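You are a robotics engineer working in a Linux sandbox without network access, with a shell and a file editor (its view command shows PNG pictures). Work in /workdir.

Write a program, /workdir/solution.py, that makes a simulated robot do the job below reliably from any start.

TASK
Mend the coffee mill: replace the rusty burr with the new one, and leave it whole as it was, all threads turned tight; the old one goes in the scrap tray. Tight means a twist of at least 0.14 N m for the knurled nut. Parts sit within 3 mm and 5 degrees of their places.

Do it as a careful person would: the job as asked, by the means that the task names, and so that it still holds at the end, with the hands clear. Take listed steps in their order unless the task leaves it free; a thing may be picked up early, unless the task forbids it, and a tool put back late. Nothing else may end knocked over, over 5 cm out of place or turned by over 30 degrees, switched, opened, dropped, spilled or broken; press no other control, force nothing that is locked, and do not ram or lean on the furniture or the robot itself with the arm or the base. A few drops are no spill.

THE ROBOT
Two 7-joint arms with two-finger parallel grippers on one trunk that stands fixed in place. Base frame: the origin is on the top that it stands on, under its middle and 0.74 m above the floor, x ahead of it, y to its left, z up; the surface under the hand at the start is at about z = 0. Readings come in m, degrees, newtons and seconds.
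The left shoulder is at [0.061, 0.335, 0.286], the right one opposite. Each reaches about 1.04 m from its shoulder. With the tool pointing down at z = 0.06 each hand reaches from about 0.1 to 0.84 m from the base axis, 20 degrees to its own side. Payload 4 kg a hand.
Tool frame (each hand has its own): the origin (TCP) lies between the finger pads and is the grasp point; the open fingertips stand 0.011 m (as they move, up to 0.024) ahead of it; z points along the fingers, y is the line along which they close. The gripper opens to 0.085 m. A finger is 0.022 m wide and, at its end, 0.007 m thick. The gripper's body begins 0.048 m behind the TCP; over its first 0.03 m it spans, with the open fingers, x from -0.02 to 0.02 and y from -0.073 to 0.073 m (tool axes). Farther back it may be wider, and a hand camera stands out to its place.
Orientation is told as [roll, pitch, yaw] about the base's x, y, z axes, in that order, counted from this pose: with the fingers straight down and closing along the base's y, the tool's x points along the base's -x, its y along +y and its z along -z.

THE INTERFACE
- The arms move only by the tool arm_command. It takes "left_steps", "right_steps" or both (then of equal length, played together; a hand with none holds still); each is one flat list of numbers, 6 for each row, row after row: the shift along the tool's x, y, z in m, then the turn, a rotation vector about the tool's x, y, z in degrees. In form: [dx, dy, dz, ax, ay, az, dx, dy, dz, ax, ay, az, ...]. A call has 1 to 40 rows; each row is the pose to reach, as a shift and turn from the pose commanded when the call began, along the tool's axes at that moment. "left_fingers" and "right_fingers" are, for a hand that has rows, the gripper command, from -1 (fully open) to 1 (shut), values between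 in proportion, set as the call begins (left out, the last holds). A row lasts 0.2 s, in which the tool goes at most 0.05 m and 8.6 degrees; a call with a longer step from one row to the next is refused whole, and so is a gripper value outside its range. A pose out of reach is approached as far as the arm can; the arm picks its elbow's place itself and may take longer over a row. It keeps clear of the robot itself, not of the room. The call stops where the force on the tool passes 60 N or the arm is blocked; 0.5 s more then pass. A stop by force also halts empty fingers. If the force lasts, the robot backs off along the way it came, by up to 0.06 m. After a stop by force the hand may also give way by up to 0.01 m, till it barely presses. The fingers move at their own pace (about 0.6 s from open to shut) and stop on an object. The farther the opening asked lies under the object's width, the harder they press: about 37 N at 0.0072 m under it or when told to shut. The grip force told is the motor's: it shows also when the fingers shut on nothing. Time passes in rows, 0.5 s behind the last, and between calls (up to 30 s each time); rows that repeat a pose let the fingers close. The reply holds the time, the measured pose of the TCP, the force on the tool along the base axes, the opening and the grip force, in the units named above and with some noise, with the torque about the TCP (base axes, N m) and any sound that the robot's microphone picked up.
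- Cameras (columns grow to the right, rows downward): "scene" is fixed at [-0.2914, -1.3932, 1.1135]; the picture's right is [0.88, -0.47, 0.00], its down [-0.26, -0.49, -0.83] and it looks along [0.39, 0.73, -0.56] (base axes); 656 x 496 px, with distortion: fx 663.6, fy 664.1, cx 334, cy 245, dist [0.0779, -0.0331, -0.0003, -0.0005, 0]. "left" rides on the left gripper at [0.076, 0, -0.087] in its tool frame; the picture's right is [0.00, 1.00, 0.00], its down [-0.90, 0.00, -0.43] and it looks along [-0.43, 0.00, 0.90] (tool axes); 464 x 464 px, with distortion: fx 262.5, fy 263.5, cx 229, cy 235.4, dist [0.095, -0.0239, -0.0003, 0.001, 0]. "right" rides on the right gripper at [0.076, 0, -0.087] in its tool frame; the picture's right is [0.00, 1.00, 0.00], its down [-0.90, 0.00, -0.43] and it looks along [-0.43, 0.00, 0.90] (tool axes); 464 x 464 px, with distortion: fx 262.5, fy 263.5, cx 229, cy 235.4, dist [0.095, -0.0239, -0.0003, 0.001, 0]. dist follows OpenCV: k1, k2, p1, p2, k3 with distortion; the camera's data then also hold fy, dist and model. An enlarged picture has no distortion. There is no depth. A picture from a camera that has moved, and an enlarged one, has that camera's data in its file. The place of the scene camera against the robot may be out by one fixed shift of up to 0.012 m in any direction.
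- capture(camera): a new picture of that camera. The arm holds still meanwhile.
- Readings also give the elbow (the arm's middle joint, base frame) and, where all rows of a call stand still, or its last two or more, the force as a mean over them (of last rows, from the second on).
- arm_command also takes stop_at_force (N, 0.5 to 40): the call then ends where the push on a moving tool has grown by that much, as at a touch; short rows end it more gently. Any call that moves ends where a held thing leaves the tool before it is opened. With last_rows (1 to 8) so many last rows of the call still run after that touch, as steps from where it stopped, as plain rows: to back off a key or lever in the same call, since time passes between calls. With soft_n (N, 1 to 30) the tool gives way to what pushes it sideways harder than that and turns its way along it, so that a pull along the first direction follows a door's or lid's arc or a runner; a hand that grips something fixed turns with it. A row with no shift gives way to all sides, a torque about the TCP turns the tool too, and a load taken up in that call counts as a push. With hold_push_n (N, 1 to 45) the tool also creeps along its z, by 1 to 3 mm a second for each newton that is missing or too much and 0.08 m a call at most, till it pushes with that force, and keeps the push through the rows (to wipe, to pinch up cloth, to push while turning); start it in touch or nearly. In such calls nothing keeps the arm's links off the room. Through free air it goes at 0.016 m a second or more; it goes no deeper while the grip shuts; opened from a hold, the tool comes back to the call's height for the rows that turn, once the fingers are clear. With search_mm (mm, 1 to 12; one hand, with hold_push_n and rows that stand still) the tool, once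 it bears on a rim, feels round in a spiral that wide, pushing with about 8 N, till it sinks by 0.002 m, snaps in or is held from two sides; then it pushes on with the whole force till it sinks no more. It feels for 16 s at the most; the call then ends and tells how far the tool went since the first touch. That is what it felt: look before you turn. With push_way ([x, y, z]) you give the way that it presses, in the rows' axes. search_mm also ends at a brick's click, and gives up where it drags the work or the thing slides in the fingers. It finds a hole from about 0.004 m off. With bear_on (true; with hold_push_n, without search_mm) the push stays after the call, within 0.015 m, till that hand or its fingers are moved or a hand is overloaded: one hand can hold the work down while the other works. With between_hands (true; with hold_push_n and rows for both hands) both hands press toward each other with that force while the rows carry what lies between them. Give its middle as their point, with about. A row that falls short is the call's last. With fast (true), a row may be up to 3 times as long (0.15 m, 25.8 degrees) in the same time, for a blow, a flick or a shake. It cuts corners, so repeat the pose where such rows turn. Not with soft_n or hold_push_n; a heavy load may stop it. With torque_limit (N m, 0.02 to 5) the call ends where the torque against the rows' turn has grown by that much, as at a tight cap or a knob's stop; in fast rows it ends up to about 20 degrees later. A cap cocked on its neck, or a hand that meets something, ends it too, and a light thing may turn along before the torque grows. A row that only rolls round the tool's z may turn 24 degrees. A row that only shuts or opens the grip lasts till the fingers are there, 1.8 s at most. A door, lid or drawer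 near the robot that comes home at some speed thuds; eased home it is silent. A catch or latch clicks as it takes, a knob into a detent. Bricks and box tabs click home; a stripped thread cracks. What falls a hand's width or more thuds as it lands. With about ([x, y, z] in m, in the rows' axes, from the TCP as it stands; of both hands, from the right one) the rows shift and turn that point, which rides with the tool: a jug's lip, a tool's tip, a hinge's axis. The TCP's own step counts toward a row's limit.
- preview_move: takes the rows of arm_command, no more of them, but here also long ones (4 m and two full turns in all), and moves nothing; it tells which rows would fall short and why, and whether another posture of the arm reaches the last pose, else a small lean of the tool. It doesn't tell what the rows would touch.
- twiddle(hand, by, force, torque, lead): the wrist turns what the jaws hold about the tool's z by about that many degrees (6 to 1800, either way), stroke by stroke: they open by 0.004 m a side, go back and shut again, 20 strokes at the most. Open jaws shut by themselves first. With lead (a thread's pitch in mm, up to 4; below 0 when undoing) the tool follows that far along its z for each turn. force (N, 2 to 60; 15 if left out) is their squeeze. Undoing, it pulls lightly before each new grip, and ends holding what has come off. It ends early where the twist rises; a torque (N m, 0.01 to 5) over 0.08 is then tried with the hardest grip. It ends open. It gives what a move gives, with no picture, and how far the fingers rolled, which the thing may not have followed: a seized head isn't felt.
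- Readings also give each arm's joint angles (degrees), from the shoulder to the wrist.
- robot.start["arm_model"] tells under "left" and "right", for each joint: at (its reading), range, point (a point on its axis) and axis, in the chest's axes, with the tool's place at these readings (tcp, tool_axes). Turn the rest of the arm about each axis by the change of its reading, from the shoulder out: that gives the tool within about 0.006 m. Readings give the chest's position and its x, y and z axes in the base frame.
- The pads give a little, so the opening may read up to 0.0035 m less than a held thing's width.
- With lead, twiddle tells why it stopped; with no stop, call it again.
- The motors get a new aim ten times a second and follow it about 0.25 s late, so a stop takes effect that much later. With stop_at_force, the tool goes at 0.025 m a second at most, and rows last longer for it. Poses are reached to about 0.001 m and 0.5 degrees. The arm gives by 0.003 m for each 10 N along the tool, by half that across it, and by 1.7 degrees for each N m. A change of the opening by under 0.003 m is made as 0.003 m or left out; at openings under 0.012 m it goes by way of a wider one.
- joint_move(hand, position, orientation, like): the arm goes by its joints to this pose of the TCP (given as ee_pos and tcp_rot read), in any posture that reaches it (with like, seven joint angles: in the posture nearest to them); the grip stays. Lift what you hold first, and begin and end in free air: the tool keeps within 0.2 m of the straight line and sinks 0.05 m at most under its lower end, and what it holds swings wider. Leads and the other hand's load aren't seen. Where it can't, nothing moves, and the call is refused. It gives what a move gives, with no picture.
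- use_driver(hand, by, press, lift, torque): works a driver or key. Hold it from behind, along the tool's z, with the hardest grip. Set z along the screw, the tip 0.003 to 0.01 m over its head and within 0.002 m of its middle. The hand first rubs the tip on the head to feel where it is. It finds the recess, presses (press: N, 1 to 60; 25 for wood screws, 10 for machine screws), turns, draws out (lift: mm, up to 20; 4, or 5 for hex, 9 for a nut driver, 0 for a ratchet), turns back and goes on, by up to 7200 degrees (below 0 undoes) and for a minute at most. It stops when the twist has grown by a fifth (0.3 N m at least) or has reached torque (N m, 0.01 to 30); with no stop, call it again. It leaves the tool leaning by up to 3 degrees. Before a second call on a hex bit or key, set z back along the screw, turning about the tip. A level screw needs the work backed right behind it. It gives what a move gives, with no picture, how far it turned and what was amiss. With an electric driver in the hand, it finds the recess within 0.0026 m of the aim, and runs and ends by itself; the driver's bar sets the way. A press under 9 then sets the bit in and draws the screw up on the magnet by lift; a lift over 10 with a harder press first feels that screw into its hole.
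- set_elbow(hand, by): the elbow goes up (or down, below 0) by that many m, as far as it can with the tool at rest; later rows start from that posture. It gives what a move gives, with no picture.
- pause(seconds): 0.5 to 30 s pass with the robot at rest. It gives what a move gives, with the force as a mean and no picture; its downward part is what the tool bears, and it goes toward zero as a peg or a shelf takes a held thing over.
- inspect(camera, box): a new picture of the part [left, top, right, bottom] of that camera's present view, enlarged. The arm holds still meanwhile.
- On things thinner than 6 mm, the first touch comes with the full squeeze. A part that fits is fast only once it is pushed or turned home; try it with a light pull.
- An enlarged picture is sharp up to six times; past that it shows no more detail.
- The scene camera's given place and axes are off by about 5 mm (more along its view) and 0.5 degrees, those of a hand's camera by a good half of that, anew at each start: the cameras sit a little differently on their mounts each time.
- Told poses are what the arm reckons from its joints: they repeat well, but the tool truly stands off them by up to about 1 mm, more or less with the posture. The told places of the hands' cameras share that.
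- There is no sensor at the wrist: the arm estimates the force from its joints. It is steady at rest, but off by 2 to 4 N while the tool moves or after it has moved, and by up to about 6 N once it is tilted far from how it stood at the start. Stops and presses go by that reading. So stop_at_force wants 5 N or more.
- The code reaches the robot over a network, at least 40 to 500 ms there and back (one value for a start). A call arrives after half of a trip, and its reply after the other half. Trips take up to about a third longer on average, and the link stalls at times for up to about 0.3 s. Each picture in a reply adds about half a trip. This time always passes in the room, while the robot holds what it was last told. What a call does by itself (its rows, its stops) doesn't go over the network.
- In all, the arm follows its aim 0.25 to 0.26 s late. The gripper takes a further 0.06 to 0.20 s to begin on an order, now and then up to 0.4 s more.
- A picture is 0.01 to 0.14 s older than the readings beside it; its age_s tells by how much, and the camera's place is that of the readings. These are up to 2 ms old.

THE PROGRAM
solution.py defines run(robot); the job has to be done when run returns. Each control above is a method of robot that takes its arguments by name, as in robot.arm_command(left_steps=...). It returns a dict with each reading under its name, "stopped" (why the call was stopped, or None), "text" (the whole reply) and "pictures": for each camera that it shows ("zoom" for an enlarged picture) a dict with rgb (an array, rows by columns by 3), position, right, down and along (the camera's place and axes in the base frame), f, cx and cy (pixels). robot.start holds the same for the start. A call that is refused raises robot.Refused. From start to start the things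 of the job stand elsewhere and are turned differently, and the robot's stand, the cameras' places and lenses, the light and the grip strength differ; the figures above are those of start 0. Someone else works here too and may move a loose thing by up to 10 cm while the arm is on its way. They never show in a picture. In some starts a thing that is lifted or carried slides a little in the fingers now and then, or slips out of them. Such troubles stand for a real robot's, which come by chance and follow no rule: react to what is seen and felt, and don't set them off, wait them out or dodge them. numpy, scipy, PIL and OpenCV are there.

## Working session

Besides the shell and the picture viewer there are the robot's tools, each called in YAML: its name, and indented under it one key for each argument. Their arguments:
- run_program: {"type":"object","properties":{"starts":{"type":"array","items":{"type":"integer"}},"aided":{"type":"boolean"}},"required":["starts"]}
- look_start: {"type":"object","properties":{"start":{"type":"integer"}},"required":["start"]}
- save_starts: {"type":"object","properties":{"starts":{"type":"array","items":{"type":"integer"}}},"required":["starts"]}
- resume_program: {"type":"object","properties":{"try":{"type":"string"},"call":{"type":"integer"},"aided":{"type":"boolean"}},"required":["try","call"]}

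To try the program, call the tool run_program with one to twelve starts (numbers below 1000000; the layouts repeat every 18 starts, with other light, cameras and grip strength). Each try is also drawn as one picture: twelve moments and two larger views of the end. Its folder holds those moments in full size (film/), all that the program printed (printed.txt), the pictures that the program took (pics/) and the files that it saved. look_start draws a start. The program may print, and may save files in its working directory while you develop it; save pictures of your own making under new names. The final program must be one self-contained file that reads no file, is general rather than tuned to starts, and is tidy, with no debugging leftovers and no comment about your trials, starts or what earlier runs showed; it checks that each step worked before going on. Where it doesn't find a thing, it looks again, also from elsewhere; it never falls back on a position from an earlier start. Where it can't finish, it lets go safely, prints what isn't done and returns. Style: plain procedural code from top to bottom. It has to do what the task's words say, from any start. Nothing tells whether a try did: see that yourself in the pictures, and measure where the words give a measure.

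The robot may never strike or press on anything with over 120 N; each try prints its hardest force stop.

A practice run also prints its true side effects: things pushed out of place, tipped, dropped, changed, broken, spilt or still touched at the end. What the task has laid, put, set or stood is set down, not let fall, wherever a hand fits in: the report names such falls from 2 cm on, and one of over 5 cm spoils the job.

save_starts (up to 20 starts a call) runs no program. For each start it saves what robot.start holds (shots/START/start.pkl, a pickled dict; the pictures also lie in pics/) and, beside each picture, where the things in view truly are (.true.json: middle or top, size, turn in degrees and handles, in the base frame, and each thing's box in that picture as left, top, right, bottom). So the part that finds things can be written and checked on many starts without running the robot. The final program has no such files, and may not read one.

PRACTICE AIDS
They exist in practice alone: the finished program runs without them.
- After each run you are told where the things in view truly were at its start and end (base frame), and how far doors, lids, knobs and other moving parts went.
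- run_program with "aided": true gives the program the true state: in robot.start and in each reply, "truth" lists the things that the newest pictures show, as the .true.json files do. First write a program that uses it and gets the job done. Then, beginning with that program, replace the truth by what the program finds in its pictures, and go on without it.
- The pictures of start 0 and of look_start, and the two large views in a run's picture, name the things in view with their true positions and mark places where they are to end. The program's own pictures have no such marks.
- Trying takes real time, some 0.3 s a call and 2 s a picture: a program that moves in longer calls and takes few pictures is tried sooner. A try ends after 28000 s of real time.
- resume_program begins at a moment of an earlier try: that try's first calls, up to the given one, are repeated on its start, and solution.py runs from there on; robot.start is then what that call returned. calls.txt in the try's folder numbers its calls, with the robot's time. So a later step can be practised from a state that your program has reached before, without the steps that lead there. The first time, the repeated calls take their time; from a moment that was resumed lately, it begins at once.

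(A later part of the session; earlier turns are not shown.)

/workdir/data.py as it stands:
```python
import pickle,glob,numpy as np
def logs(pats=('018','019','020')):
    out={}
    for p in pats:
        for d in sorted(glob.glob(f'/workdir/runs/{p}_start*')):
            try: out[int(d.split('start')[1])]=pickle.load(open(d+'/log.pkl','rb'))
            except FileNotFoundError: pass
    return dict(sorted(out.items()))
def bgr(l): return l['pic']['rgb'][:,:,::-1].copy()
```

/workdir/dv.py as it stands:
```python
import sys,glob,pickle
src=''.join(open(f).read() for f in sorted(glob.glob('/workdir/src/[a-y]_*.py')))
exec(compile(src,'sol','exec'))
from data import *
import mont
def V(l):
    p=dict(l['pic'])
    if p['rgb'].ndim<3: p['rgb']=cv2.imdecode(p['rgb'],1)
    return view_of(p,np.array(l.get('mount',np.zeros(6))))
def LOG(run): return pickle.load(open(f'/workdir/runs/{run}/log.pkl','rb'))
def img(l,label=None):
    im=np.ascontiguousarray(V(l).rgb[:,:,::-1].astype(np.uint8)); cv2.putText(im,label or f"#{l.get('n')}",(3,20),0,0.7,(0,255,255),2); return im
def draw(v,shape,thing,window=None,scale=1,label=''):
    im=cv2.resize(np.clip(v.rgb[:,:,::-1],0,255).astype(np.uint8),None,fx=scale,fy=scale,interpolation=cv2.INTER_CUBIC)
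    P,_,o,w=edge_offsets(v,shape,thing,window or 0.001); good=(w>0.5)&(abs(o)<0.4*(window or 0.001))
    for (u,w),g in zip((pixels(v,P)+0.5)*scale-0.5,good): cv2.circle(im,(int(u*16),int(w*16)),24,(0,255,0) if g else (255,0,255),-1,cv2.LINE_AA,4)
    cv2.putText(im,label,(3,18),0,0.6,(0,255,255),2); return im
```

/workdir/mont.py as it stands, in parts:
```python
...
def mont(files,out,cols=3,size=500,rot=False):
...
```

run_program:
  starts: [1,2,3,5]
  aided: true

```text
start 1: the program ran to its end; ended at 766 s after 360 calls; force stops 0; side effects: none; picture: runs/022_start1/film.png
truly, at the start (base frame, m): coffee mill middle [0.311, 0.001, 0.103], turned -82.0 degrees; grounds drawer middle [0.293, -0.001, 0.044], turned -82.0 degrees; new burr middle [0.24, 0.166, 0.041], turned 53.0 degrees; copper hopper middle [0.311, 0.001, 0.144], turned -82.0 degrees; mill crank middle [0.317, -0.042, 0.201], turned -82.0 degrees; knurled nut middle [0.311, 0.001, 0.205], turned -82.0 degrees; rusty burr middle [0.311, 0.001, 0.154], turned -82.0 degrees; leaflet middle [0.564, -0.208, 0.133], turned -100.0 degrees; stoneware weight middle [0.345, 0.253, 0.013], turned -90.0 degrees; screw lid middle [0.255, 0.325, 0.022], turned -90.0 degrees; press grid middle [0.36, 0.34, 0.016], turned -90.0 degrees
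truly, at the end (base frame, m): coffee mill middle [0.31, 0.001, 0.103], turned -82.0 degrees; grounds drawer middle [0.293, -0.002, 0.044], turned -82.0 degrees; new burr middle [0.31, 0.001, 0.154], turned 10.0 degrees; copper hopper middle [0.31, 0.001, 0.144], turned -81.0 degrees; mill crank middle [0.317, -0.042, 0.201], turned -81.0 degrees; knurled nut middle [0.31, 0.001, 0.205], turned 72.0 degrees
The mill is mended; its nut took a twist of 0.21 N m.

start 2: the program ran to its end; ended at 333 s after 186 calls; force stops 0; side effects: none; picture: runs/022_start2/film.png
truly, at the start (base frame, m): coffee mill middle [0.145, 0.098, 0.103], turned -79.0 degrees; grounds drawer middle [0.127, 0.095, 0.044], turned -79.0 degrees; new burr middle [0.312, 0.032, 0.041], turned 2.0 degrees; copper hopper middle [0.145, 0.098, 0.144], turned -79.0 degrees; mill crank middle [0.154, 0.055, 0.201], turned -79.0 degrees; knurled nut middle [0.145, 0.098, 0.205], turned -79.0 degrees; rusty burr middle [0.145, 0.098, 0.154], turned -79.0 degrees; leaflet middle [0.491, -0.152, 0.133], turned -96.0 degrees; stoneware weight middle [0.345, 0.353, 0.013], turned -90.0 degrees; screw lid middle [0.255, 0.425, 0.022], turned -90.0 degrees; press grid middle [0.36, 0.44, 0.016], turned -90.0 degrees
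truly, at the end (base frame, m): coffee mill middle [0.145, 0.098, 0.103], turned -79.0 degrees; grounds drawer middle [0.127, 0.095, 0.044], turned -79.0 degrees; new burr middle [0.312, 0.032, 0.041], turned 2.0 degrees; copper hopper middle [0.371, 0.161, 0.031], turned 2.0 degrees; mill crank middle [0.231, -0.1, 0.019], turned -160.0 degrees; knurled nut middle [0.25, 0.24, 0.009], turned 68.0 degrees; rusty burr middle [0.605, 0.223, 0.014], turned 66.0 degrees; handmill scrap top [0.79, -0.03, 0.004], turned -10.0 degrees; leaflet middle [0.491, -0.152, 0.133], turned -96.0 degrees; scrap tray middle [0.79, -0.03, 0.014], turned -10.0 degrees; orange t-shirt middle [0.76, 0.332, 0.036], its own corners (two of the hem, then the upper outer ends) [[0.84, 0.337, 0.005], [0.767, 0.329, 0.005], [0.71, 0.43, 0.005], [0.816, 0.255, 0.005]], the middle of its top edge [0.675, 0.355, 0.009], 21% lying open; enamel basin middle [0.763, 0.341, 0.04], turned 91.0 degrees
the rusty burr slipped out of the fingers; looking for it
  from P(587.6,129.1,345.3 y-99.1 t6.1) to [0.605, 0.223, 0.014] [-0.02, 0.048] tilt 100
Stopped: lying. Not done: put the rusty burr in the scrap tray; put on the new burr; put on the hopper; put on the crank; put on the nut; check the mill; take the hand away.

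start 3: the program ran to its end; ended at 240 s after 102 calls; force stops 0; side effects: none; picture: runs/022_start3/film.png
truly, at the start (base frame, m): coffee mill middle [0.272, -0.058, 0.103], turned -58.0 degrees; grounds drawer middle [0.257, -0.068, 0.044], turned -58.0 degrees; new burr middle [0.18, 0.166, 0.041], turned 15.0 degrees; copper hopper middle [0.272, -0.058, 0.144], turned -58.0 degrees; mill crank middle [0.296, -0.095, 0.201], turned -58.0 degrees; knurled nut middle [0.272, -0.058, 0.205], turned -58.0 degrees; rusty burr middle [0.272, -0.058, 0.154], turned -58.0 degrees; leaflet middle [0.529, -0.084, 0.133], turned -94.0 degrees
truly, at the end (base frame, m): coffee mill middle [0.273, -0.058, 0.103], turned -58.0 degrees; grounds drawer middle [0.257, -0.068, 0.044], turned -58.0 degrees; new burr middle [0.18, 0.166, 0.041], turned 15.0 degrees; copper hopper middle [0.274, -0.058, 0.144], turned -58.0 degrees; mill crank middle [0.297, -0.095, 0.199], turned -57.0 degrees; knurled nut middle [0.385, -0.088, 0.009], turned -70.0 degrees; rusty burr middle [0.273, -0.058, 0.154], turned -57.0 degrees; leaflet middle [0.529, -0.084, 0.133], turned -94.0 degrees
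Stopped: the nut is not between the fingers. Not done: take off the nut; take off the crank; take off the hopper; put the rusty burr in the scrap tray; put on the new burr; put on the hopper; put on the crank; put on the nut; check the mill; take the hand away.

start 5: the program ran to its end; ended at 368 s after 186 calls; force stops 0; side effects: none; picture: runs/022_start5/film.png
truly, at the start (base frame, m): coffee mill middle [0.626, 0.467, 0.103], turned 153.0 degrees; grounds drawer middle [0.634, 0.483, 0.044], turned 153.0 degrees; new burr middle [0.791, 0.491, 0.041], turned 40.0 degrees; copper hopper middle [0.626, 0.467, 0.144], turned 153.0 degrees; mill crank middle [0.587, 0.487, 0.201], turned 153.0 degrees; knurled nut middle [0.626, 0.467, 0.205], turned 153.0 degrees; rusty burr middle [0.626, 0.467, 0.154], turned 153.0 degrees; handmill scrap top [0.233, 0.064, 0.004], turned -145.0 degrees; leaflet middle [0.363, 0.237, 0.133], turned 140.0 degrees; orange t-shirt middle [0.512, -0.168, 0.036], its own corners (two of the hem, then the upper outer ends) [[0.459, -0.227, 0.005], [0.505, -0.171, 0.005], [0.616, -0.203, 0.005], [0.419, -0.153, 0.005]], the middle of its top edge [0.588, -0.125, 0.009], 20% lying open; enamel basin middle [0.516, -0.177, 0.04], turned -45.0 degrees
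truly, at the end (base frame, m): coffee mill middle [0.626, 0.467, 0.103], turned 153.0 degrees; grounds drawer middle [0.634, 0.483, 0.044], turned 153.0 degrees; new burr middle [0.791, 0.491, 0.041], turned 40.0 degrees; copper hopper middle [0.65, 0.679, 0.031], turned 178.0 degrees; mill crank middle [0.473, 0.622, 0.019], turned -140.0 degrees; rusty burr middle [0.944, 0.21, 0.015], turned -2.0 degrees; handmill scrap top [0.233, 0.064, 0.004], turned -145.0 degrees; leaflet middle [0.336, 0.209, 0.133], turned 130.0 degrees; orange t-shirt middle [0.512, -0.168, 0.036], its own corners (two of the hem, then the upper outer ends) [[0.459, -0.227, 0.005], [0.505, -0.171, 0.005], [0.616, -0.203, 0.005], [0.419, -0.153, 0.005]], the middle of its top edge [0.588, -0.125, 0.009], 20% lying open; scrap tray middle [0.233, 0.064, 0.014], turned -145.0 degrees
the rusty burr slipped out of the fingers; looking for it
  from P(523.2,188.8,341.9 y123.7 t0.7) to [0.944, 0.21, 0.015] [-0.023, 0.052] tilt 99
Stopped: lying. Not done: put the rusty burr in the scrap tray; put on the new burr; put on the hopper; put on the crank; put on the nut; check the mill; take the hand away.
```

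```bash
cd /workdir; grep -v '#[0-9]' runs/022_start3/trace.txt | cut -c1-200 | tail -32; echo; grep -v '#[0-9]' runs/022_start5/trace.txt | cut -c1-250 | grep -B6 -A1 SLIP; tail -22 runs/022_start5/calls.txt | head -12;  grep -v '#[0-9]' runs/022_start2/trace.txt | cut -c1-250 | grep -B6 -A1 SLIP
```

```text
    . squeeze [nut] -> True  t=97.6 r T(273.2,-57.2,222.8 y-128 l0.0) F[0.0, -0.4, 0.4] o0.0275 g41.6 el0.70 
  < grasp  -> None  t=97.6 r T(273.2,-57.2,222.8 y-128 l0.0) F[0.0, -0.4, 0.4] o0.0275 g41.6 el0.70 
  . squeeze [nut] -> True  t=103.3 r T(272.6,-58.2,222.4 y123 l0.1) F[-2.3, -1.0, -0.8] o0.0282 g41.9 el0.70 
  . stroke [220 0.1960] -> None  t=107.6 r T(272.4,-58.0,222.9 y-17 l0.1) F[-3.2, -0.7, -0.5] o0.0282 g42.1 el0.68 
  . squeeze [nut] -> True  t=115.6 r T(272.8,-58.4,223.6 y123 l0.4) F[-3.8, -1.0, -0.9] o0.0275 g41.6 el0.70 
  . stroke [220 0.1966] -> None  t=119.8 r T(272.3,-57.8,224.0 y-17 l0.2) F[-2.9, -1.6, 1.0] o0.0275 g41.6 el0.67 
  . squeeze [nut] -> True  t=127.6 r T(272.7,-58.0,224.2 y123 l0.2) F[-3.4, -0.4, 1.0] o0.0275 g42.0 el0.70 
  . stroke [220 0.1972] -> None  t=131.8 r T(272.5,-57.9,224.8 y-17 l0.1) F[-4.0, -1.0, 0.7] o0.0275 g41.9 el0.68 
  . squeeze [nut] -> True  t=139.8 r T(272.8,-58.2,224.5 y123 l0.2) F[-2.3, -1.1, -1.5] o0.0282 g41.3 el0.70 
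  . stroke [220 0.1978] -> None  t=144.0 r T(272.5,-58.0,225.1 y-17 l0.1) F[-3.9, -0.4, 1.7] o0.0282 g41.3 el0.68 
  . squeeze [nut] -> True  t=151.8 r T(273.0,-58.2,224.2 y123 l0.4) F[-2.6, -2.3, -0.9] o0.0275 g42.1 el0.69 
  . stroke [220 0.1984] -> None  t=156.0 r T(272.7,-58.0,224.9 y-17 l0.2) F[-3.7, -0.5, -0.6] o0.0272 g41.6 el0.68 
  . squeeze [nut] -> True  t=163.4 r T(272.7,-57.7,224.7 y122 l0.1) F[-3.1, -0.6, -0.1] o0.0275 g41.3 el0.70 
  . stroke [220 0.1991] -> None  t=167.6 r T(272.9,-58.1,225.3 y-17 l0.3) F[-4.9, -0.7, 0.1] o0.0275 g41.9 el0.67 
  . squeeze [nut] -> True  t=174.9 r T(272.9,-58.3,225.6 y123 l0.1) F[-4.2, -1.3, -1.2] o0.0282 g41.9 el0.70 
  . stroke [220 0.1997] -> None  t=179.1 r T(272.4,-58.0,226.1 y-17 l0.0) F[-6.0, -2.9, -1.2] o0.0282 g41.5 el0.67 
  . squeeze [nut] -> True  t=186.8 r T(273.1,-58.6,226.1 y123 l0.5) F[-2.6, -1.6, -0.1] o0.0272 g41.9 el0.70 
  . stroke [220 0.2003] -> None  t=191.2 r T(271.9,-57.7,226.6 y-17 l0.1) F[-3.9, 0.2, 0.7] o0.0272 g42.1 el0.67 
  . squeeze [nut] -> True  t=198.7 r T(272.6,-57.6,226.9 y123 l0.4) F[-2.7, -1.4, -1.5] o0.0275 g41.7 el0.70 
  . stroke [220 0.2009] -> None  t=202.9 r T(272.8,-57.8,227.4 y-17 l0.0) F[-2.7, -1.8, 0.8] o0.0275 g42.5 el0.68 
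  . squeeze [nut] -> True  t=210.4 r T(273.0,-58.3,227.3 y123 l0.5) F[-3.3, -2.1, -0.4] o0.0282 g41.7 el0.70 
  . stroke [220 0.2015] -> None  t=214.7 r T(272.8,-57.7,227.6 y-17 l0.2) F[-4.1, -1.4, -0.2] o0.0282 g41.6 el0.68 
  . squeeze [nut] -> True  t=222.5 r T(273.4,-58.2,227.5 y123 l0.3) F[-3.1, -2.3, -0.2] o0.0272 g41.8 el0.70 
  . stroke [220 0.2018] -> None  t=226.7 r T(272.7,-58.0,227.7 y-17 l0.6) F[-6.1, 1.6, -1.0] o0.0272 g42.3 el0.68 
  . height_of [nut P(274.0,-57.5,209.4 y52.7 t0.4)] -> 0.2100   | true 275,-58 z[0.209, 0.228] y-153.0 t1
  . height_of [mill P(273.5,-57.6,0.0 y31.8 t0.0)] -> 0.0090   | true 273,-58 z[0.0, 0.206] y-58.0 t0
    SOUND heard thud
    stop: stopped in row 1 (right hand): the held thing left the tool; the commanded pose is now the measured one
  . squeeze [nut] -> False  t=239.6 r T(274.1,-56.5,230.2 y123 l0.3) F[0.3, 0.0, 0.2] o0.0 g30.3 el0.70 
  ! stroke Unfinished('the nut is not between the fingers')
  ! undo_nut Unfinished('the nut is not between the fingers')
cpu 5.992595043

. check_hold [] -> None   | true 626,466 z[0.113, 0.195] y153.0 t0
  fit [P(-0.8,-0.3,0.7 y0.2 t0.4) 0.7070] [-0.3  0.2  0.2] 
. check_hold [] -> None   | true 626,465 z[0.221, 0.303] y153.0 t0
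  SOUND heard thud, thud
! travel Slipped('the rusty burr slipped out of the fingers')
STATE 177 recover
SLIP rusty burr P(523.2,188.8,341.9 y123.7 t0.7)  t=345.8 l T(523.2,189.6,406.9 y164 l0.7) F[-2.8, -5.5, 0.1] o0.0 g30.7 el0.67 stopped (left hand): the held thing left the tool; the commanded pose is now the measured one
. travel [left [0.48, 0.202, 0.34] arr] -> None  t=350.3 l T(480.0,201.9,340.4 y163 l0.2) F[0.3, 1.1, -1.9] o0.0853 g0.0 el0.69 
165 328.3 s inspect
166 328.9 s inspect
167 330.6 s arm_command
168 330.9 s inspect
169 331.5 s inspect
170 332.7 s arm_command
171 336.5 s arm_command
172 337.9 s arm_command
173 338.2 s inspect
174 341.4 s arm_command
175 341.7 s inspect
176 343.3 s arm_command
. check_hold [] -> None   | true 144,98 z[0.113, 0.195] y-78.0 t0
  fit [P(-0.4,0.3,0.2 y-0.1 t0.4) 0.5953] [-0.   0.4 -0.1] 
. check_hold [] -> None   | true 144,98 z[0.221, 0.303] y-77.0 t1
  SOUND heard thud, thud
! travel Slipped('the rusty burr slipped out of the fingers')
STATE 177 recover
SLIP rusty burr P(587.6,129.1,345.3 y-99.1 t6.1)  t=312.4 r T(581.0,127.1,409.9 y-118 l32.6) F[5.2, -6.5, 0.1] o0.0 g28.1 el0.65 stopped (right hand): the held thing left the tool; the commanded pose is now the measured one
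. travel [right [0.554, 0.099, 0.34] arr] -> None  t=316.6 r T(554.0,99.7,339.9 y-139 l10.0) F[1.2, -0.3, -0.1] o0.0851 g0.1 el0.59 
```

View /workdir/runs/022_start1/film.png

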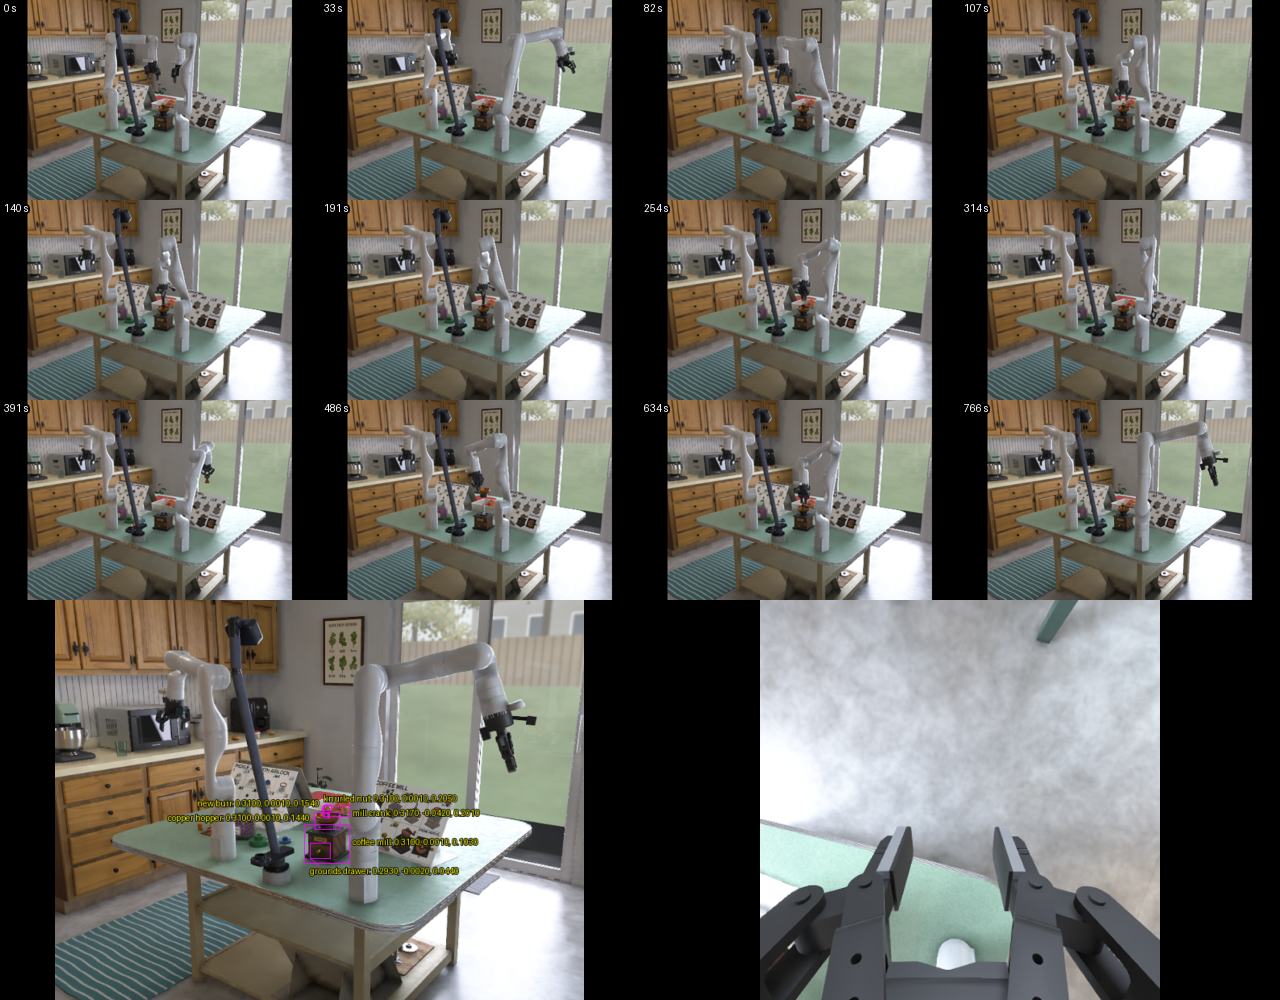

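```bash
cd /workdir && cat > t6.py <<'EOF'
from dv import *
ims=[]
for r in ('022_start2','022_start5'):
    L=LOG(r); ims+=[img(l) for l in L[-4:]]
mont.mont(ims,'my/a.png',4,400)
L=LOG('022_start1'); ims=[]
for l in L:
    print(l['n'],l['tag'],l['held'],end='; ')
EOF
python t6.py; cat mont.py
```

```text
0  None; 1  None; 2  None; 3  None; 4  None; 5  None; 6  None; 7  None; 8  None; 9  None; 10 ('calibrate', 'right') None; 11 ('calibrate', 'right') None; 12 ('calibrate', 'right') None; 13 ('calibrate', 'right') None; 14 ('calibrate', 'right') None; 15 ('calibrate', 'right') None; 16 ('calibrate', 'right') None; 17 ('calibrate', 'right') None; 18 ('closer_look', 'right', 'new burr') None; 19 ('closer_look', 'right', 'new burr') None; 20 ('closer_look', 'right', 'tray') None; 21 ('closer_look', 'right', 'mill') None; 22 ('closer_look', 'right', 'nut') None; 23 ('closer_look', 'right', 'mill') None; 24 ('closer_look', 'right', 'nut') None; 25 ('height_of', 'nut') nut; 26 ('height_of', 'mill') nut; 27 ('check_hold',) nut; 28 ('check_hold',) nut; 29 ('check_hold',) nut; 30 ('check_hold',) nut; 31 ('closer_look', 'right', 'nut') None; 32 ('closer_look', 'right', 'mill') None; 33 ('closer_look', 'right', 'crank') None; 34 ('closer_look', 'right', 'mill') None; 35 ('closer_look', 'right', 'crank') None; 36 ('check_hold',) crank; 37 ('check_hold',) crank; 38 ('check_hold',) crank; 39 ('check_hold',) crank; 40 ('closer_look', 'right', 'crank') None; 41 ('closer_look', 'right', 'mill') None; 42 ('closer_look', 'right', 'hopper') None; 43 ('closer_look', 'right', 'mill') None; 44 ('closer_look', 'right', 'hopper') None; 45 ('check_hold',) hopper; 46 ('check_hold',) hopper; 47 ('check_hold',) hopper; 48 ('check_hold',) hopper; 49 ('closer_look', 'right', 'hopper') None; 50 ('closer_look',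 'right', 'mill') None; 51 ('closer_look', 'right', 'rusty burr') None; 52 ('closer_look', 'right', 'mill') None; 53 ('closer_look', 'right', 'rusty burr') None; 54 ('check_hold',) rusty burr; 55 ('check_hold',) rusty burr; 56 ('closer_look', 'right', 'tray') rusty burr; 57 ('check_hold',) rusty burr; 58 ('closer_look', 'right', 'rusty burr') None; 59 ('closer_look', 'right', 'new burr') None; 60 ('closer_look', 'right', 'new burr') None; 61 ('check_hold',) new burr; 62 ('check_hold',) new burr; 63 ('closer_look', 'right', 'mill') new burr; 64 ('check_hold',) new burr; 65 ('check_hold',) new burr; 66 ('closer_look', 'right', 'mill') None; 67 ('closer_look', 'right', 'new burr') None; 68 ('closer_look', 'right', 'hopper') None; 69 ('closer_look', 'right', 'hopper') None; 70 ('check_hold',) hopper; 71 ('check_hold',) hopper; 72 ('closer_look', 'right', 'mill') hopper; 73 ('check_hold',) hopper; 74 ('check_hold',) hopper; 75 ('closer_look', 'right', 'mill') None; 76 ('closer_look', 'right', 'hopper') None; 77 ('closer_look', 'right', 'crank') None; 78 ('closer_look', 'right', 'crank') None; 79 ('check_hold',) crank; 80 ('check_hold',) crank; 81 ('closer_look', 'right', 'mill') crank; 82 ('closer_look', 'right', 'new burr') crank; 83 ('check_hold',) crank; 84 ('check_hold',) crank; 85 ('closer_look', 'right', 'mill') None; 86 ('closer_look', 'right', 'crank') None; 87 ('closer_look', 'right', 'nut') None; 88 ('closer_look', 'right', 'nut') None; 89 ('check_hold',) nut; 90 ('check_hold',) nut; 91 ('closer_look', 'right', 'mill') nut; 92 ('check_hold',) nut; 93 ('check_hold',) nut; 94 ('closer_look', 'right', 'mill') None; import sys,cv2,numpy as np,glob,os
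def mont(files,out,cols=3,size=500,rot=False):
    ims=[]
    for f in files:
        i=cv2.imread(f) if isinstance(f,str) else f
        if rot: i=np.ascontiguousarray(i[::-1,::-1])
        s=size/max(i.shape[:2]); i=cv2.resize(i,None,fx=s,fy=s,interpolation=cv2.INTER_CUBIC if s>1 else cv2.INTER_AREA)
        c=np.zeros((size,size,3),np.uint8); c[:min(size,i.shape[0]),:min(size,i.shape[1])]=i[:size,:size]
        if isinstance(f,str): cv2.putText(c,os.path.basename(f)[:-4],(3,14),0,0.45,(0,255,255),1)
        ims.append(c)
    while len(ims)%cols: ims.append(np.zeros_like(ims[0]))
    cv2.imwrite(out,np.vstack([np.hstack(ims[i:i+cols]) for i in range(0,len(ims),cols)]))
if __name__=='__main__':
    a=sys.argv[1:]; rot=False
    if a[0]=='-r': rot=True; a=a[1:]
    mont(a[3:],a[0],int(a[1]),int(a[2]),rot)
```

View /workdir/my/a.png

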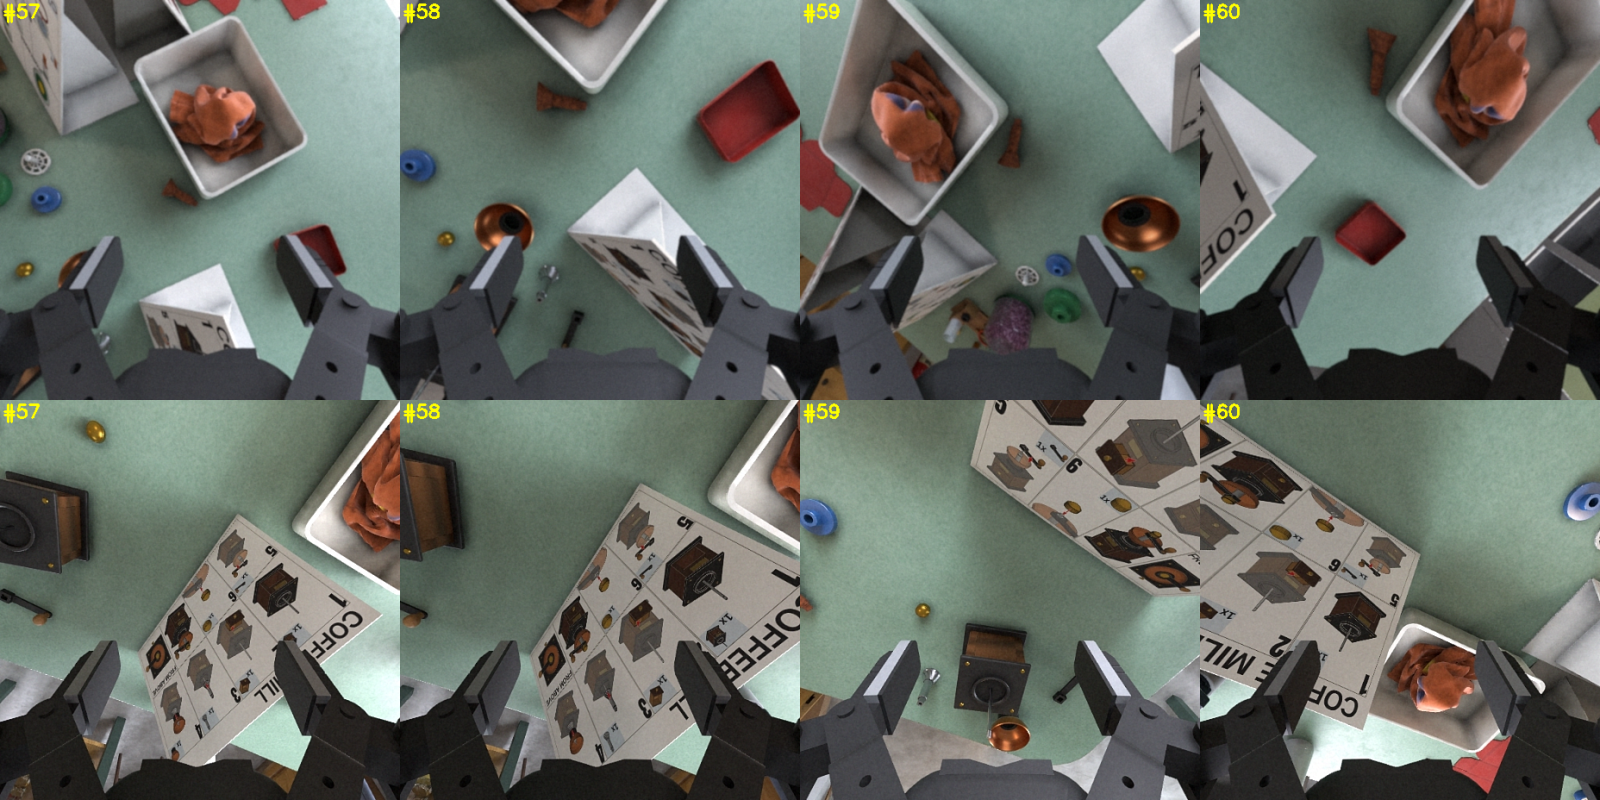

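```bash
cd /workdir && cat > t6.py <<'EOF'
from dv import *
L=LOG('022_start1')
mont.mont([img(L[i]) for i in (87,88,77,78,68,69,59,60,58,80,71,93)],'my/a.png',4,400)
EOF
python t6.py; grep -v '#[0-9]' runs/022_start1/trace.txt | cut -c1-170 | sed -n '/put_back \[new burr/,$p' | grep -v 'squeeze\|travel\|best_grip\|STATE'
```

```text
(no output)
```

View /workdir/my/a.png

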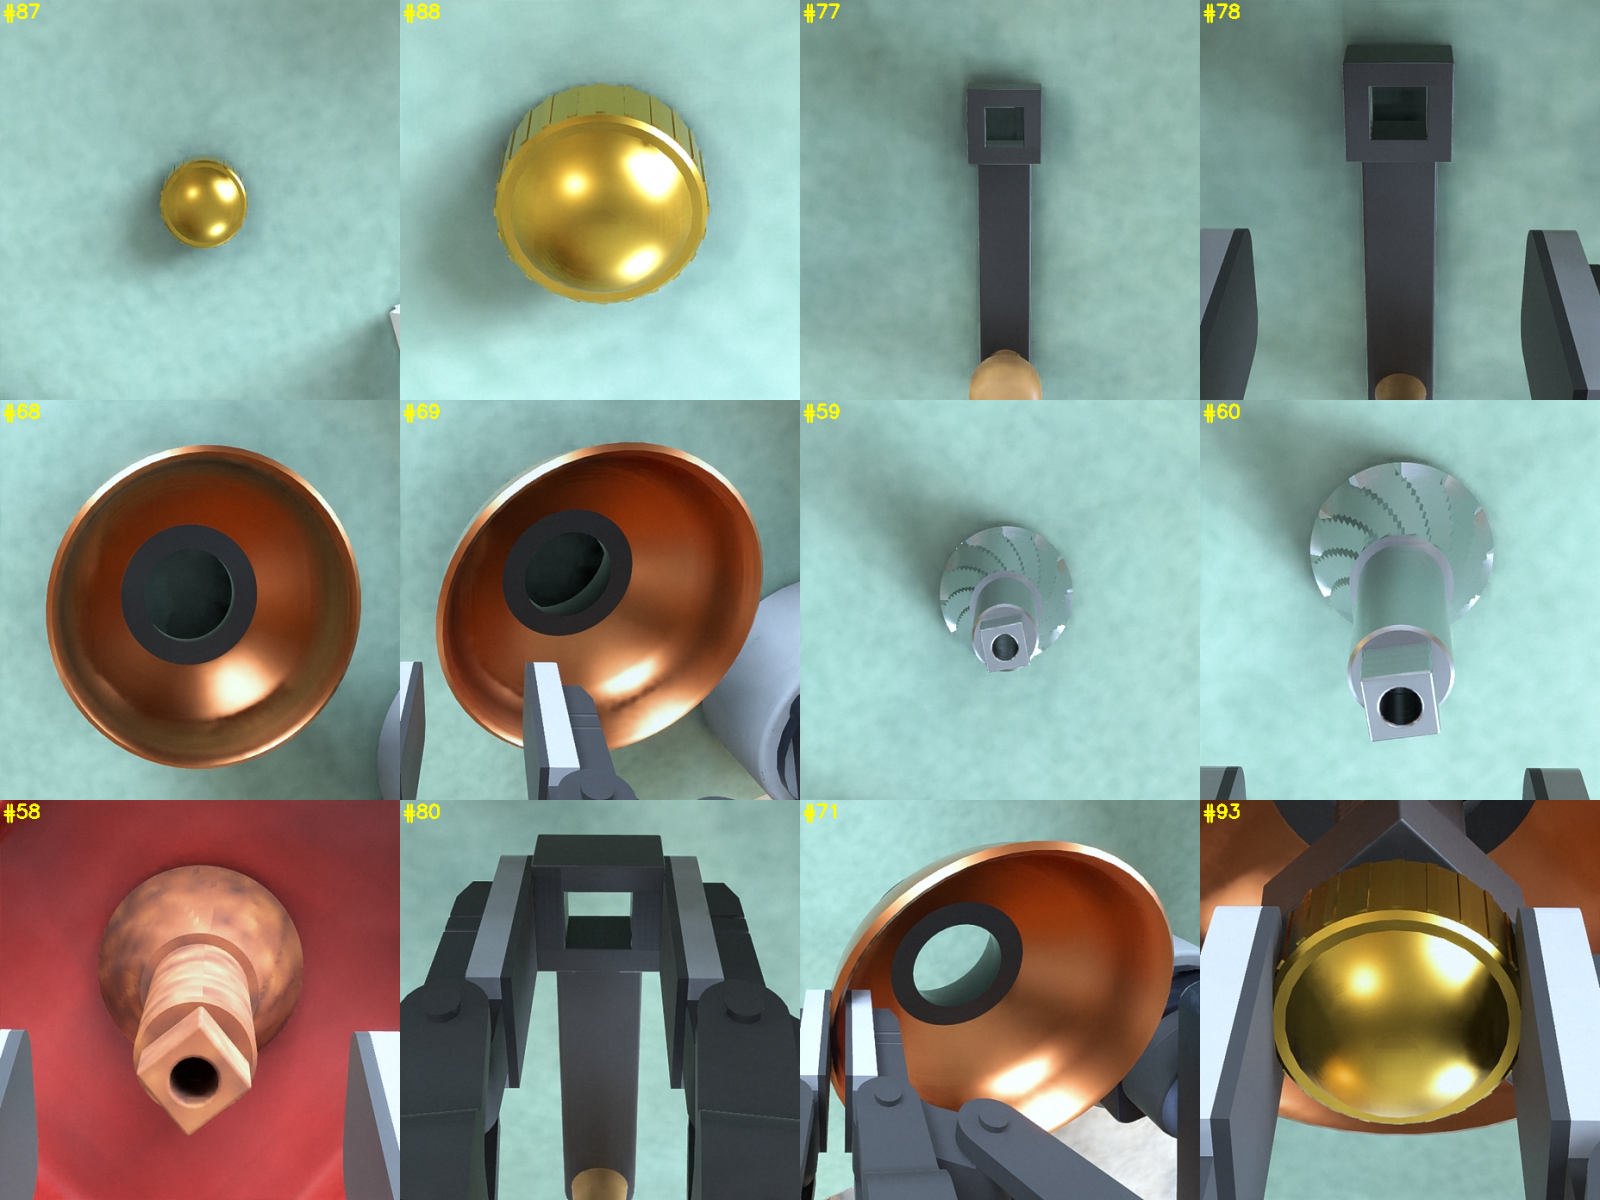

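```bash
cd /workdir && grep -v '#[0-9]' runs/022_start1/trace.txt | cut -c1-150 | sed -n '/STATE.*new burr/,$p' | grep -v 'squeeze\|travel\|best_grip\|grasp\|  fit' | sed 's/closer_look \[right//; s/P([^)]*)\] ->/->/; s/ t0.0//g' | cut -c1-140
```

```text
STATE 186 ('put_back', ('new burr',))
  .  new burr -> [P(239.6,164.9,0.0 y-35.6) 0.9068]   | true 240,166 z[0.0, 0.082] y53.0 t0
  .  new burr -> [P(239.1,165.1,0.0 y-38.2) 0.8718]   | true 240,166 z[0.0, 0.082] y53.0 t0
  . lower [T(239.1,165.1,65.0 y-48 l0.0)] -> -0.0009  t=418.7 r T(238.6,165.0,64.1 y-48 l0.1) F[0.3, -0.1, 1.5] o0.0372 g0.0 el0.59 
. check_hold [] -> None   | true 240,165 z[0.0, 0.082] y53.0 t0
. check_hold [] -> None   | true 240,164 z[0.05, 0.132] y53.0 t0
> put_on [90 0.1130]
  .  mill -> [P(309.5,1.5,0.0 y7.5) 0.6456]   | true 311,1 z[0.0, 0.206] y-82.0 t0
  . check_hold [] -> None   | true 310,2 z[0.261, 0.344] y9.0 t0
  . lower [T(309.5,1.5,275.0 y-92 l0.0)] -> 0.0007  t=434.3 r T(310.1,1.9,275.7 y-93 l0.1) F[0.3, -1.4, -1.6] o0.0185 g41.1 el0.69 
  . lower [T(309.5,1.5,263.0 y-92 l0.0)] -> 0.0000  t=436.7 r T(309.4,1.3,263.0 y-93 l0.1) F[1.0, -1.8, -0.6] o0.0185 g41.0 el0.69 
    stop: stopped in row 8 (right hand): the force on the tool changed by as much as was asked; the commanded pose now lies on the row's lin
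    stop: stopped in row 12 (right hand): the force on the tool changed by as much as was asked; the commanded pose now lies on the row's li
  . lower [T(309.5,1.5,177.0 y-92 l0.0)] -> 0.0006  t=444.3 r T(309.5,1.1,177.6 y-93 l0.2) F[2.4, -0.3, -2.0] o0.0177 g40.8 el0.67 
  . check_hold [] -> None   | true 310,1 z[0.113, 0.195] y21.0 t0
< put_on  -> None  t=444.3 r T(309.5,1.1,177.6 y-93 l0.2) F[2.4, -0.3, -2.0] o0.0177 g40.8 el0.67 
. release [0.1130] -> None  t=448.4 r T(309.1,1.2,242.4 y-93 l0.3) F[0.3, -1.8, -1.4] o0.0372 g0.1 el0.69 
.  mill -> [P(309.7,1.8,0.0 y7.5) 0.7732]   | true 311,1 z[0.0, 0.206] y-82.0 t0
.  new burr -> [P(309.0,0.8,113.0 y-70.0) 0.8528]   | true 310,1 z[0.113, 0.195] y21.0 t0
STATE 214 ('put_back', ('hopper',))
  .  hopper -> [P(109.8,99.1,0.0 y-179.9) 0.8889]   | true 110,99 z[0.0, 0.063] y-180.0 t0
  .  hopper -> [P(110.5,99.1,0.0 y-179.9) 0.5648]   | true 110,99 z[0.0, 0.063] y-180.0 t0
  . lower [T(127.8,146.8,72.5 y160 l11.5)] -> 0.0008  t=469.5 r T(127.9,147.2,73.3 y160 l11.5) F[0.6, -1.7, 0.6] o0.0231 g0.0 el0.58 
. check_hold [] -> None   | true 111,99 z[-0.001, 0.065] y-179.0 t1
. check_hold [] -> None   | true 111,99 z[0.049, 0.115] y-179.0 t1
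> put_on [360 0.1130]
  .  mill -> [P(309.5,1.5,0.0 y7.6) 0.4754]   | true 311,1 z[0.0, 0.206] y-82.0 t0
  . check_hold [] -> None   | true 310,1 z[0.26, 0.325] y-82.0 t1
  . lower [T(260.0,12.4,198.5 y-102 l11.5)] -> 0.0013  t=494.5 r T(260.1,11.8,199.8 y-103 l11.5) F[0.5, -0.8, -2.0] o0.0044 g38.5 el0.69 
  . lower [T(260.0,12.4,186.5 y-102 l11.5)] -> -0.0001  t=496.9 r T(260.0,12.5,186.4 y-102 l11.6) F[0.9, -1.8, -0.9] o0.0044 g38.0 el0.68 
  . lower [T(260.0,12.4,184.5 y-102 l11.5)] -> 0.0012  t=498.1 r T(259.8,12.7,185.7 y-103 l11.5) F[0.7, -1.9, 0.6] o0.0044 g38.6 el0.68 
  . check_hold [] -> None   | true 310,1 z[0.112, 0.178] y-82.0 t1
< put_on  -> None  t=498.1 r T(259.8,12.7,185.7 y-103 l11.5) F[0.7, -1.9, 0.6] o0.0044 g38.6 el0.68 
. release [0.1130] -> None  t=501.9 r T(259.2,12.6,249.9 y-103 l11.2) F[0.1, 0.0, -1.1] o0.0229 g0.0 el0.69 
.  mill -> [P(309.2,1.5,0.0 y7.6) 0.6718]   | true 311,1 z[0.0, 0.206] y-82.0 t0
.  hopper -> [P(309.1,1.7,113.0 y-82.6) 0.8426]   | true 311,1 z[0.113, 0.176] y-81.0 t0
STATE 240 ('put_back', ('crank',))
  .  crank -> [P(351.4,-205.3,0.0 y-160.6) 0.8748]   | true 312,-220 z[0.0, 0.038] y-160.0 t0
  .  crank -> [P(351.9,-204.8,0.0 y-160.3) 0.9476]   | true 312,-220 z[0.0, 0.038] y-160.0 t0
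  . lower [T(351.9,-204.8,26.0 y-160 l0.0)] -> 0.0004  t=518.5 r T(351.5,-205.1,26.4 y-160 l0.1) F[-1.3, -2.0, 0.8] o0.0421 g0.1 el0.64 
. check_hold [] -> None   | true 312,-220 z[0.0, 0.038] y-160.0 t0
. check_hold [] -> None   | true 312,-220 z[0.05, 0.088] y-160.0 t0
> put_on [360 0.1830]
  .  mill -> [P(309.4,1.0,0.0 y7.5) 0.6640]   | true 311,1 z[0.0, 0.206] y-82.0 t0
  .  new burr -> [P(308.9,0.4,113.0 y-69.6) 0.6320]   | true 310,1 z[0.113, 0.195] y21.0 t0
  . check_hold [] -> None   | true 314,-41 z[0.26, 0.299] y-82.0 t0
  . lower [T(309.4,1.0,223.5 y-70 l0.0)] -> -0.0003  t=538.0 r T(309.1,0.6,223.2 y-69 l0.4) F[0.5, -1.7, -0.6] o0.0239 g41.4 el0.68 
  . lower [T(309.4,1.0,211.5 y-70 l0.0)] -> 0.0005  t=540.1 r T(309.6,0.7,212.0 y-70 l0.2) F[0.9, -1.8, 0.0] o0.0239 g41.1 el0.68 
  . lower [T(309.4,1.0,208.0 y-70 l0.0)] -> 0.0017  t=541.2 r T(310.0,0.8,209.7 y-70 l0.3) F[0.7, -2.6, 3.7] o0.0239 g40.7 el0.68 
  . check_hold [] -> None   | true 325,-40 z[0.183, 0.221] y-70.0 t0
< put_on  -> None  t=541.2 r T(310.0,0.8,209.7 y-70 l0.3) F[0.7, -2.6, 3.7] o0.0239 g40.7 el0.68 
. release [0.1830] -> None  t=547.6 r T(309.7,0.6,272.9 y-82 l0.5) F[1.1, -0.5, -1.2] o0.0424 g0.1 el0.69 
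.  mill -> [P(309.4,1.3,0.0 y7.5) 0.6325]   | true 311,1 z[0.0, 0.206] y-82.0 t0
.  crank -> [P(308.7,0.7,183.0 y-79.2) 0.8745]   | true 318,-42 z[0.177, 0.223] y-79.0 t4
STATE 268 ('put_back', ('nut',))
  .  nut -> [P(469.7,80.0,0.0 y-79.9) 0.7985]   | true 471,80 z[0.0, 0.018] y76.0 t0
  .  nut -> [P(469.8,80.6,0.0 y-79.9) 0.8971]   | true 471,80 z[0.0, 0.018] y76.0 t0
  . lower [T(469.8,80.6,26.0 y-120 l0.0)] -> -0.0005  t=562.8 r T(469.4,80.4,25.5 y-120 l0.1) F[0.4, -1.8, 0.5] o0.0455 g0.0 el0.54 
. check_hold [] -> None   | true 470,80 z[0.0, 0.018] y75.0 t0
. check_hold [] -> None   | true 469,80 z[0.05, 0.068] y75.0 t0
> put_on [0 0.2022]
  .  mill -> [P(309.7,0.9,0.0 y7.6) 0.6912]   | true 311,1 z[0.0, 0.206] y-82.0 t0
  . check_hold [] -> None   | true 310,1 z[0.261, 0.279] y72.0 t0
  . lower [T(309.7,0.9,236.0 y-122 l0.0)] -> -0.0003  t=580.2 r T(309.1,0.4,235.7 y-122 l0.0) F[1.2, -1.5, -0.2] o0.0268 g40.8 el0.69 
  . lower [T(309.7,0.9,228.2 y-122 l0.0)] -> -0.0000  t=581.9 r T(310.1,1.4,228.2 y-122 l0.0) F[0.3, -2.5, 0.1] o0.0268 g40.8 el0.68 
  . lower [T(309.7,0.9,227.2 y-122 l0.0)] -> 0.0002  t=583.0 r T(309.9,0.8,227.4 y-122 l0.1) F[2.5, -1.4, -1.4] o0.0268 g40.8 el0.68 
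  . check_hold [] -> None   | true 311,1 z[0.202, 0.22] y72.0 t0
< put_on  -> None  t=583.0 r T(309.9,0.8,227.4 y-122 l0.1) F[2.5, -1.4, -1.4] o0.0268 g40.8 el0.68 
> do_up_nut []
  . stroke [-220 0.2022] -> None  t=596.8 r T(310.2,1.0,227.4 y123 l0.4) F[2.1, -2.2, 5.4] o0.0281 g40.1 el0.68 
  . stroke [-220 0.2016] -> None  t=611.9 r T(310.4,0.9,226.7 y124 l0.0) F[0.4, -4.1, 3.2] o0.0273 g40.8 el0.68 
  . stroke [-220 0.2010] -> None  t=627.4 r T(310.2,1.0,225.7 y123 l0.3) F[1.5, -0.7, 4.3] o0.0273 g40.5 el0.68 
  . stroke [-220 0.2004] -> None  t=642.4 r T(310.3,0.8,225.9 y123 l0.1) F[2.7, 0.2, -0.1] o0.0281 g40.8 el0.68 
  . stroke [-220 0.1998] -> None  t=654.8 r T(310.2,0.7,224.9 y123 l0.1) F[3.6, -0.1, 0.5] o0.0276 g40.5 el0.68 
  . stroke [-220 0.1991] -> None  t=667.3 r T(310.6,0.0,224.1 y123 l0.2) F[3.7, -1.6, 0.6] o0.0273 g40.6 el0.68 
  . stroke [-220 0.1985] -> None  t=679.5 r T(310.3,0.9,223.6 y123 l0.4) F[2.1, 0.7, -0.3] o0.0281 g40.5 el0.68 
  . stroke [-220 0.1979] -> None  t=692.1 r T(310.5,0.5,222.6 y123 l0.2) F[3.7, 0.6, -0.7] o0.0276 g41.1 el0.68 
  . stroke [-220 0.1973] -> None  t=707.4 r T(310.4,0.8,222.4 y123 l0.1) F[0.8, -3.2, -0.2] o0.0273 g40.7 el0.68 
    stop: stopped in row 15 (right hand): the torque grew by the amount asked; the commanded pose is now the measured one
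  . stroke [-220 0.1967] -> stopped in row 15 (right hand): the torque grew by the amount asked; the commanded pose is now the measured on  
  . mean_twist [] -> 0.2145  t=750.2 r T(309.9,1.1,221.5 y-156 l0.0) F[0.4, -1.9, -0.3] o0.0273 g40.8 el0.68 
< do_up_nut  -> 0.2145  t=753.2 r T(309.8,1.4,271.5 y-157 l0.1) F[0.8, -0.6, -1.1] o0.0463 g0.1 el0.69 
STATE 355 ('check_mill', ())
.  mill -> [P(309.6,0.8,0.0 y7.6) 0.8389]   | true 310,1 z[0.0, 0.206] y-82.0 t0
STATE 358 ('stand_back', ())
cpu 16.501776652
```

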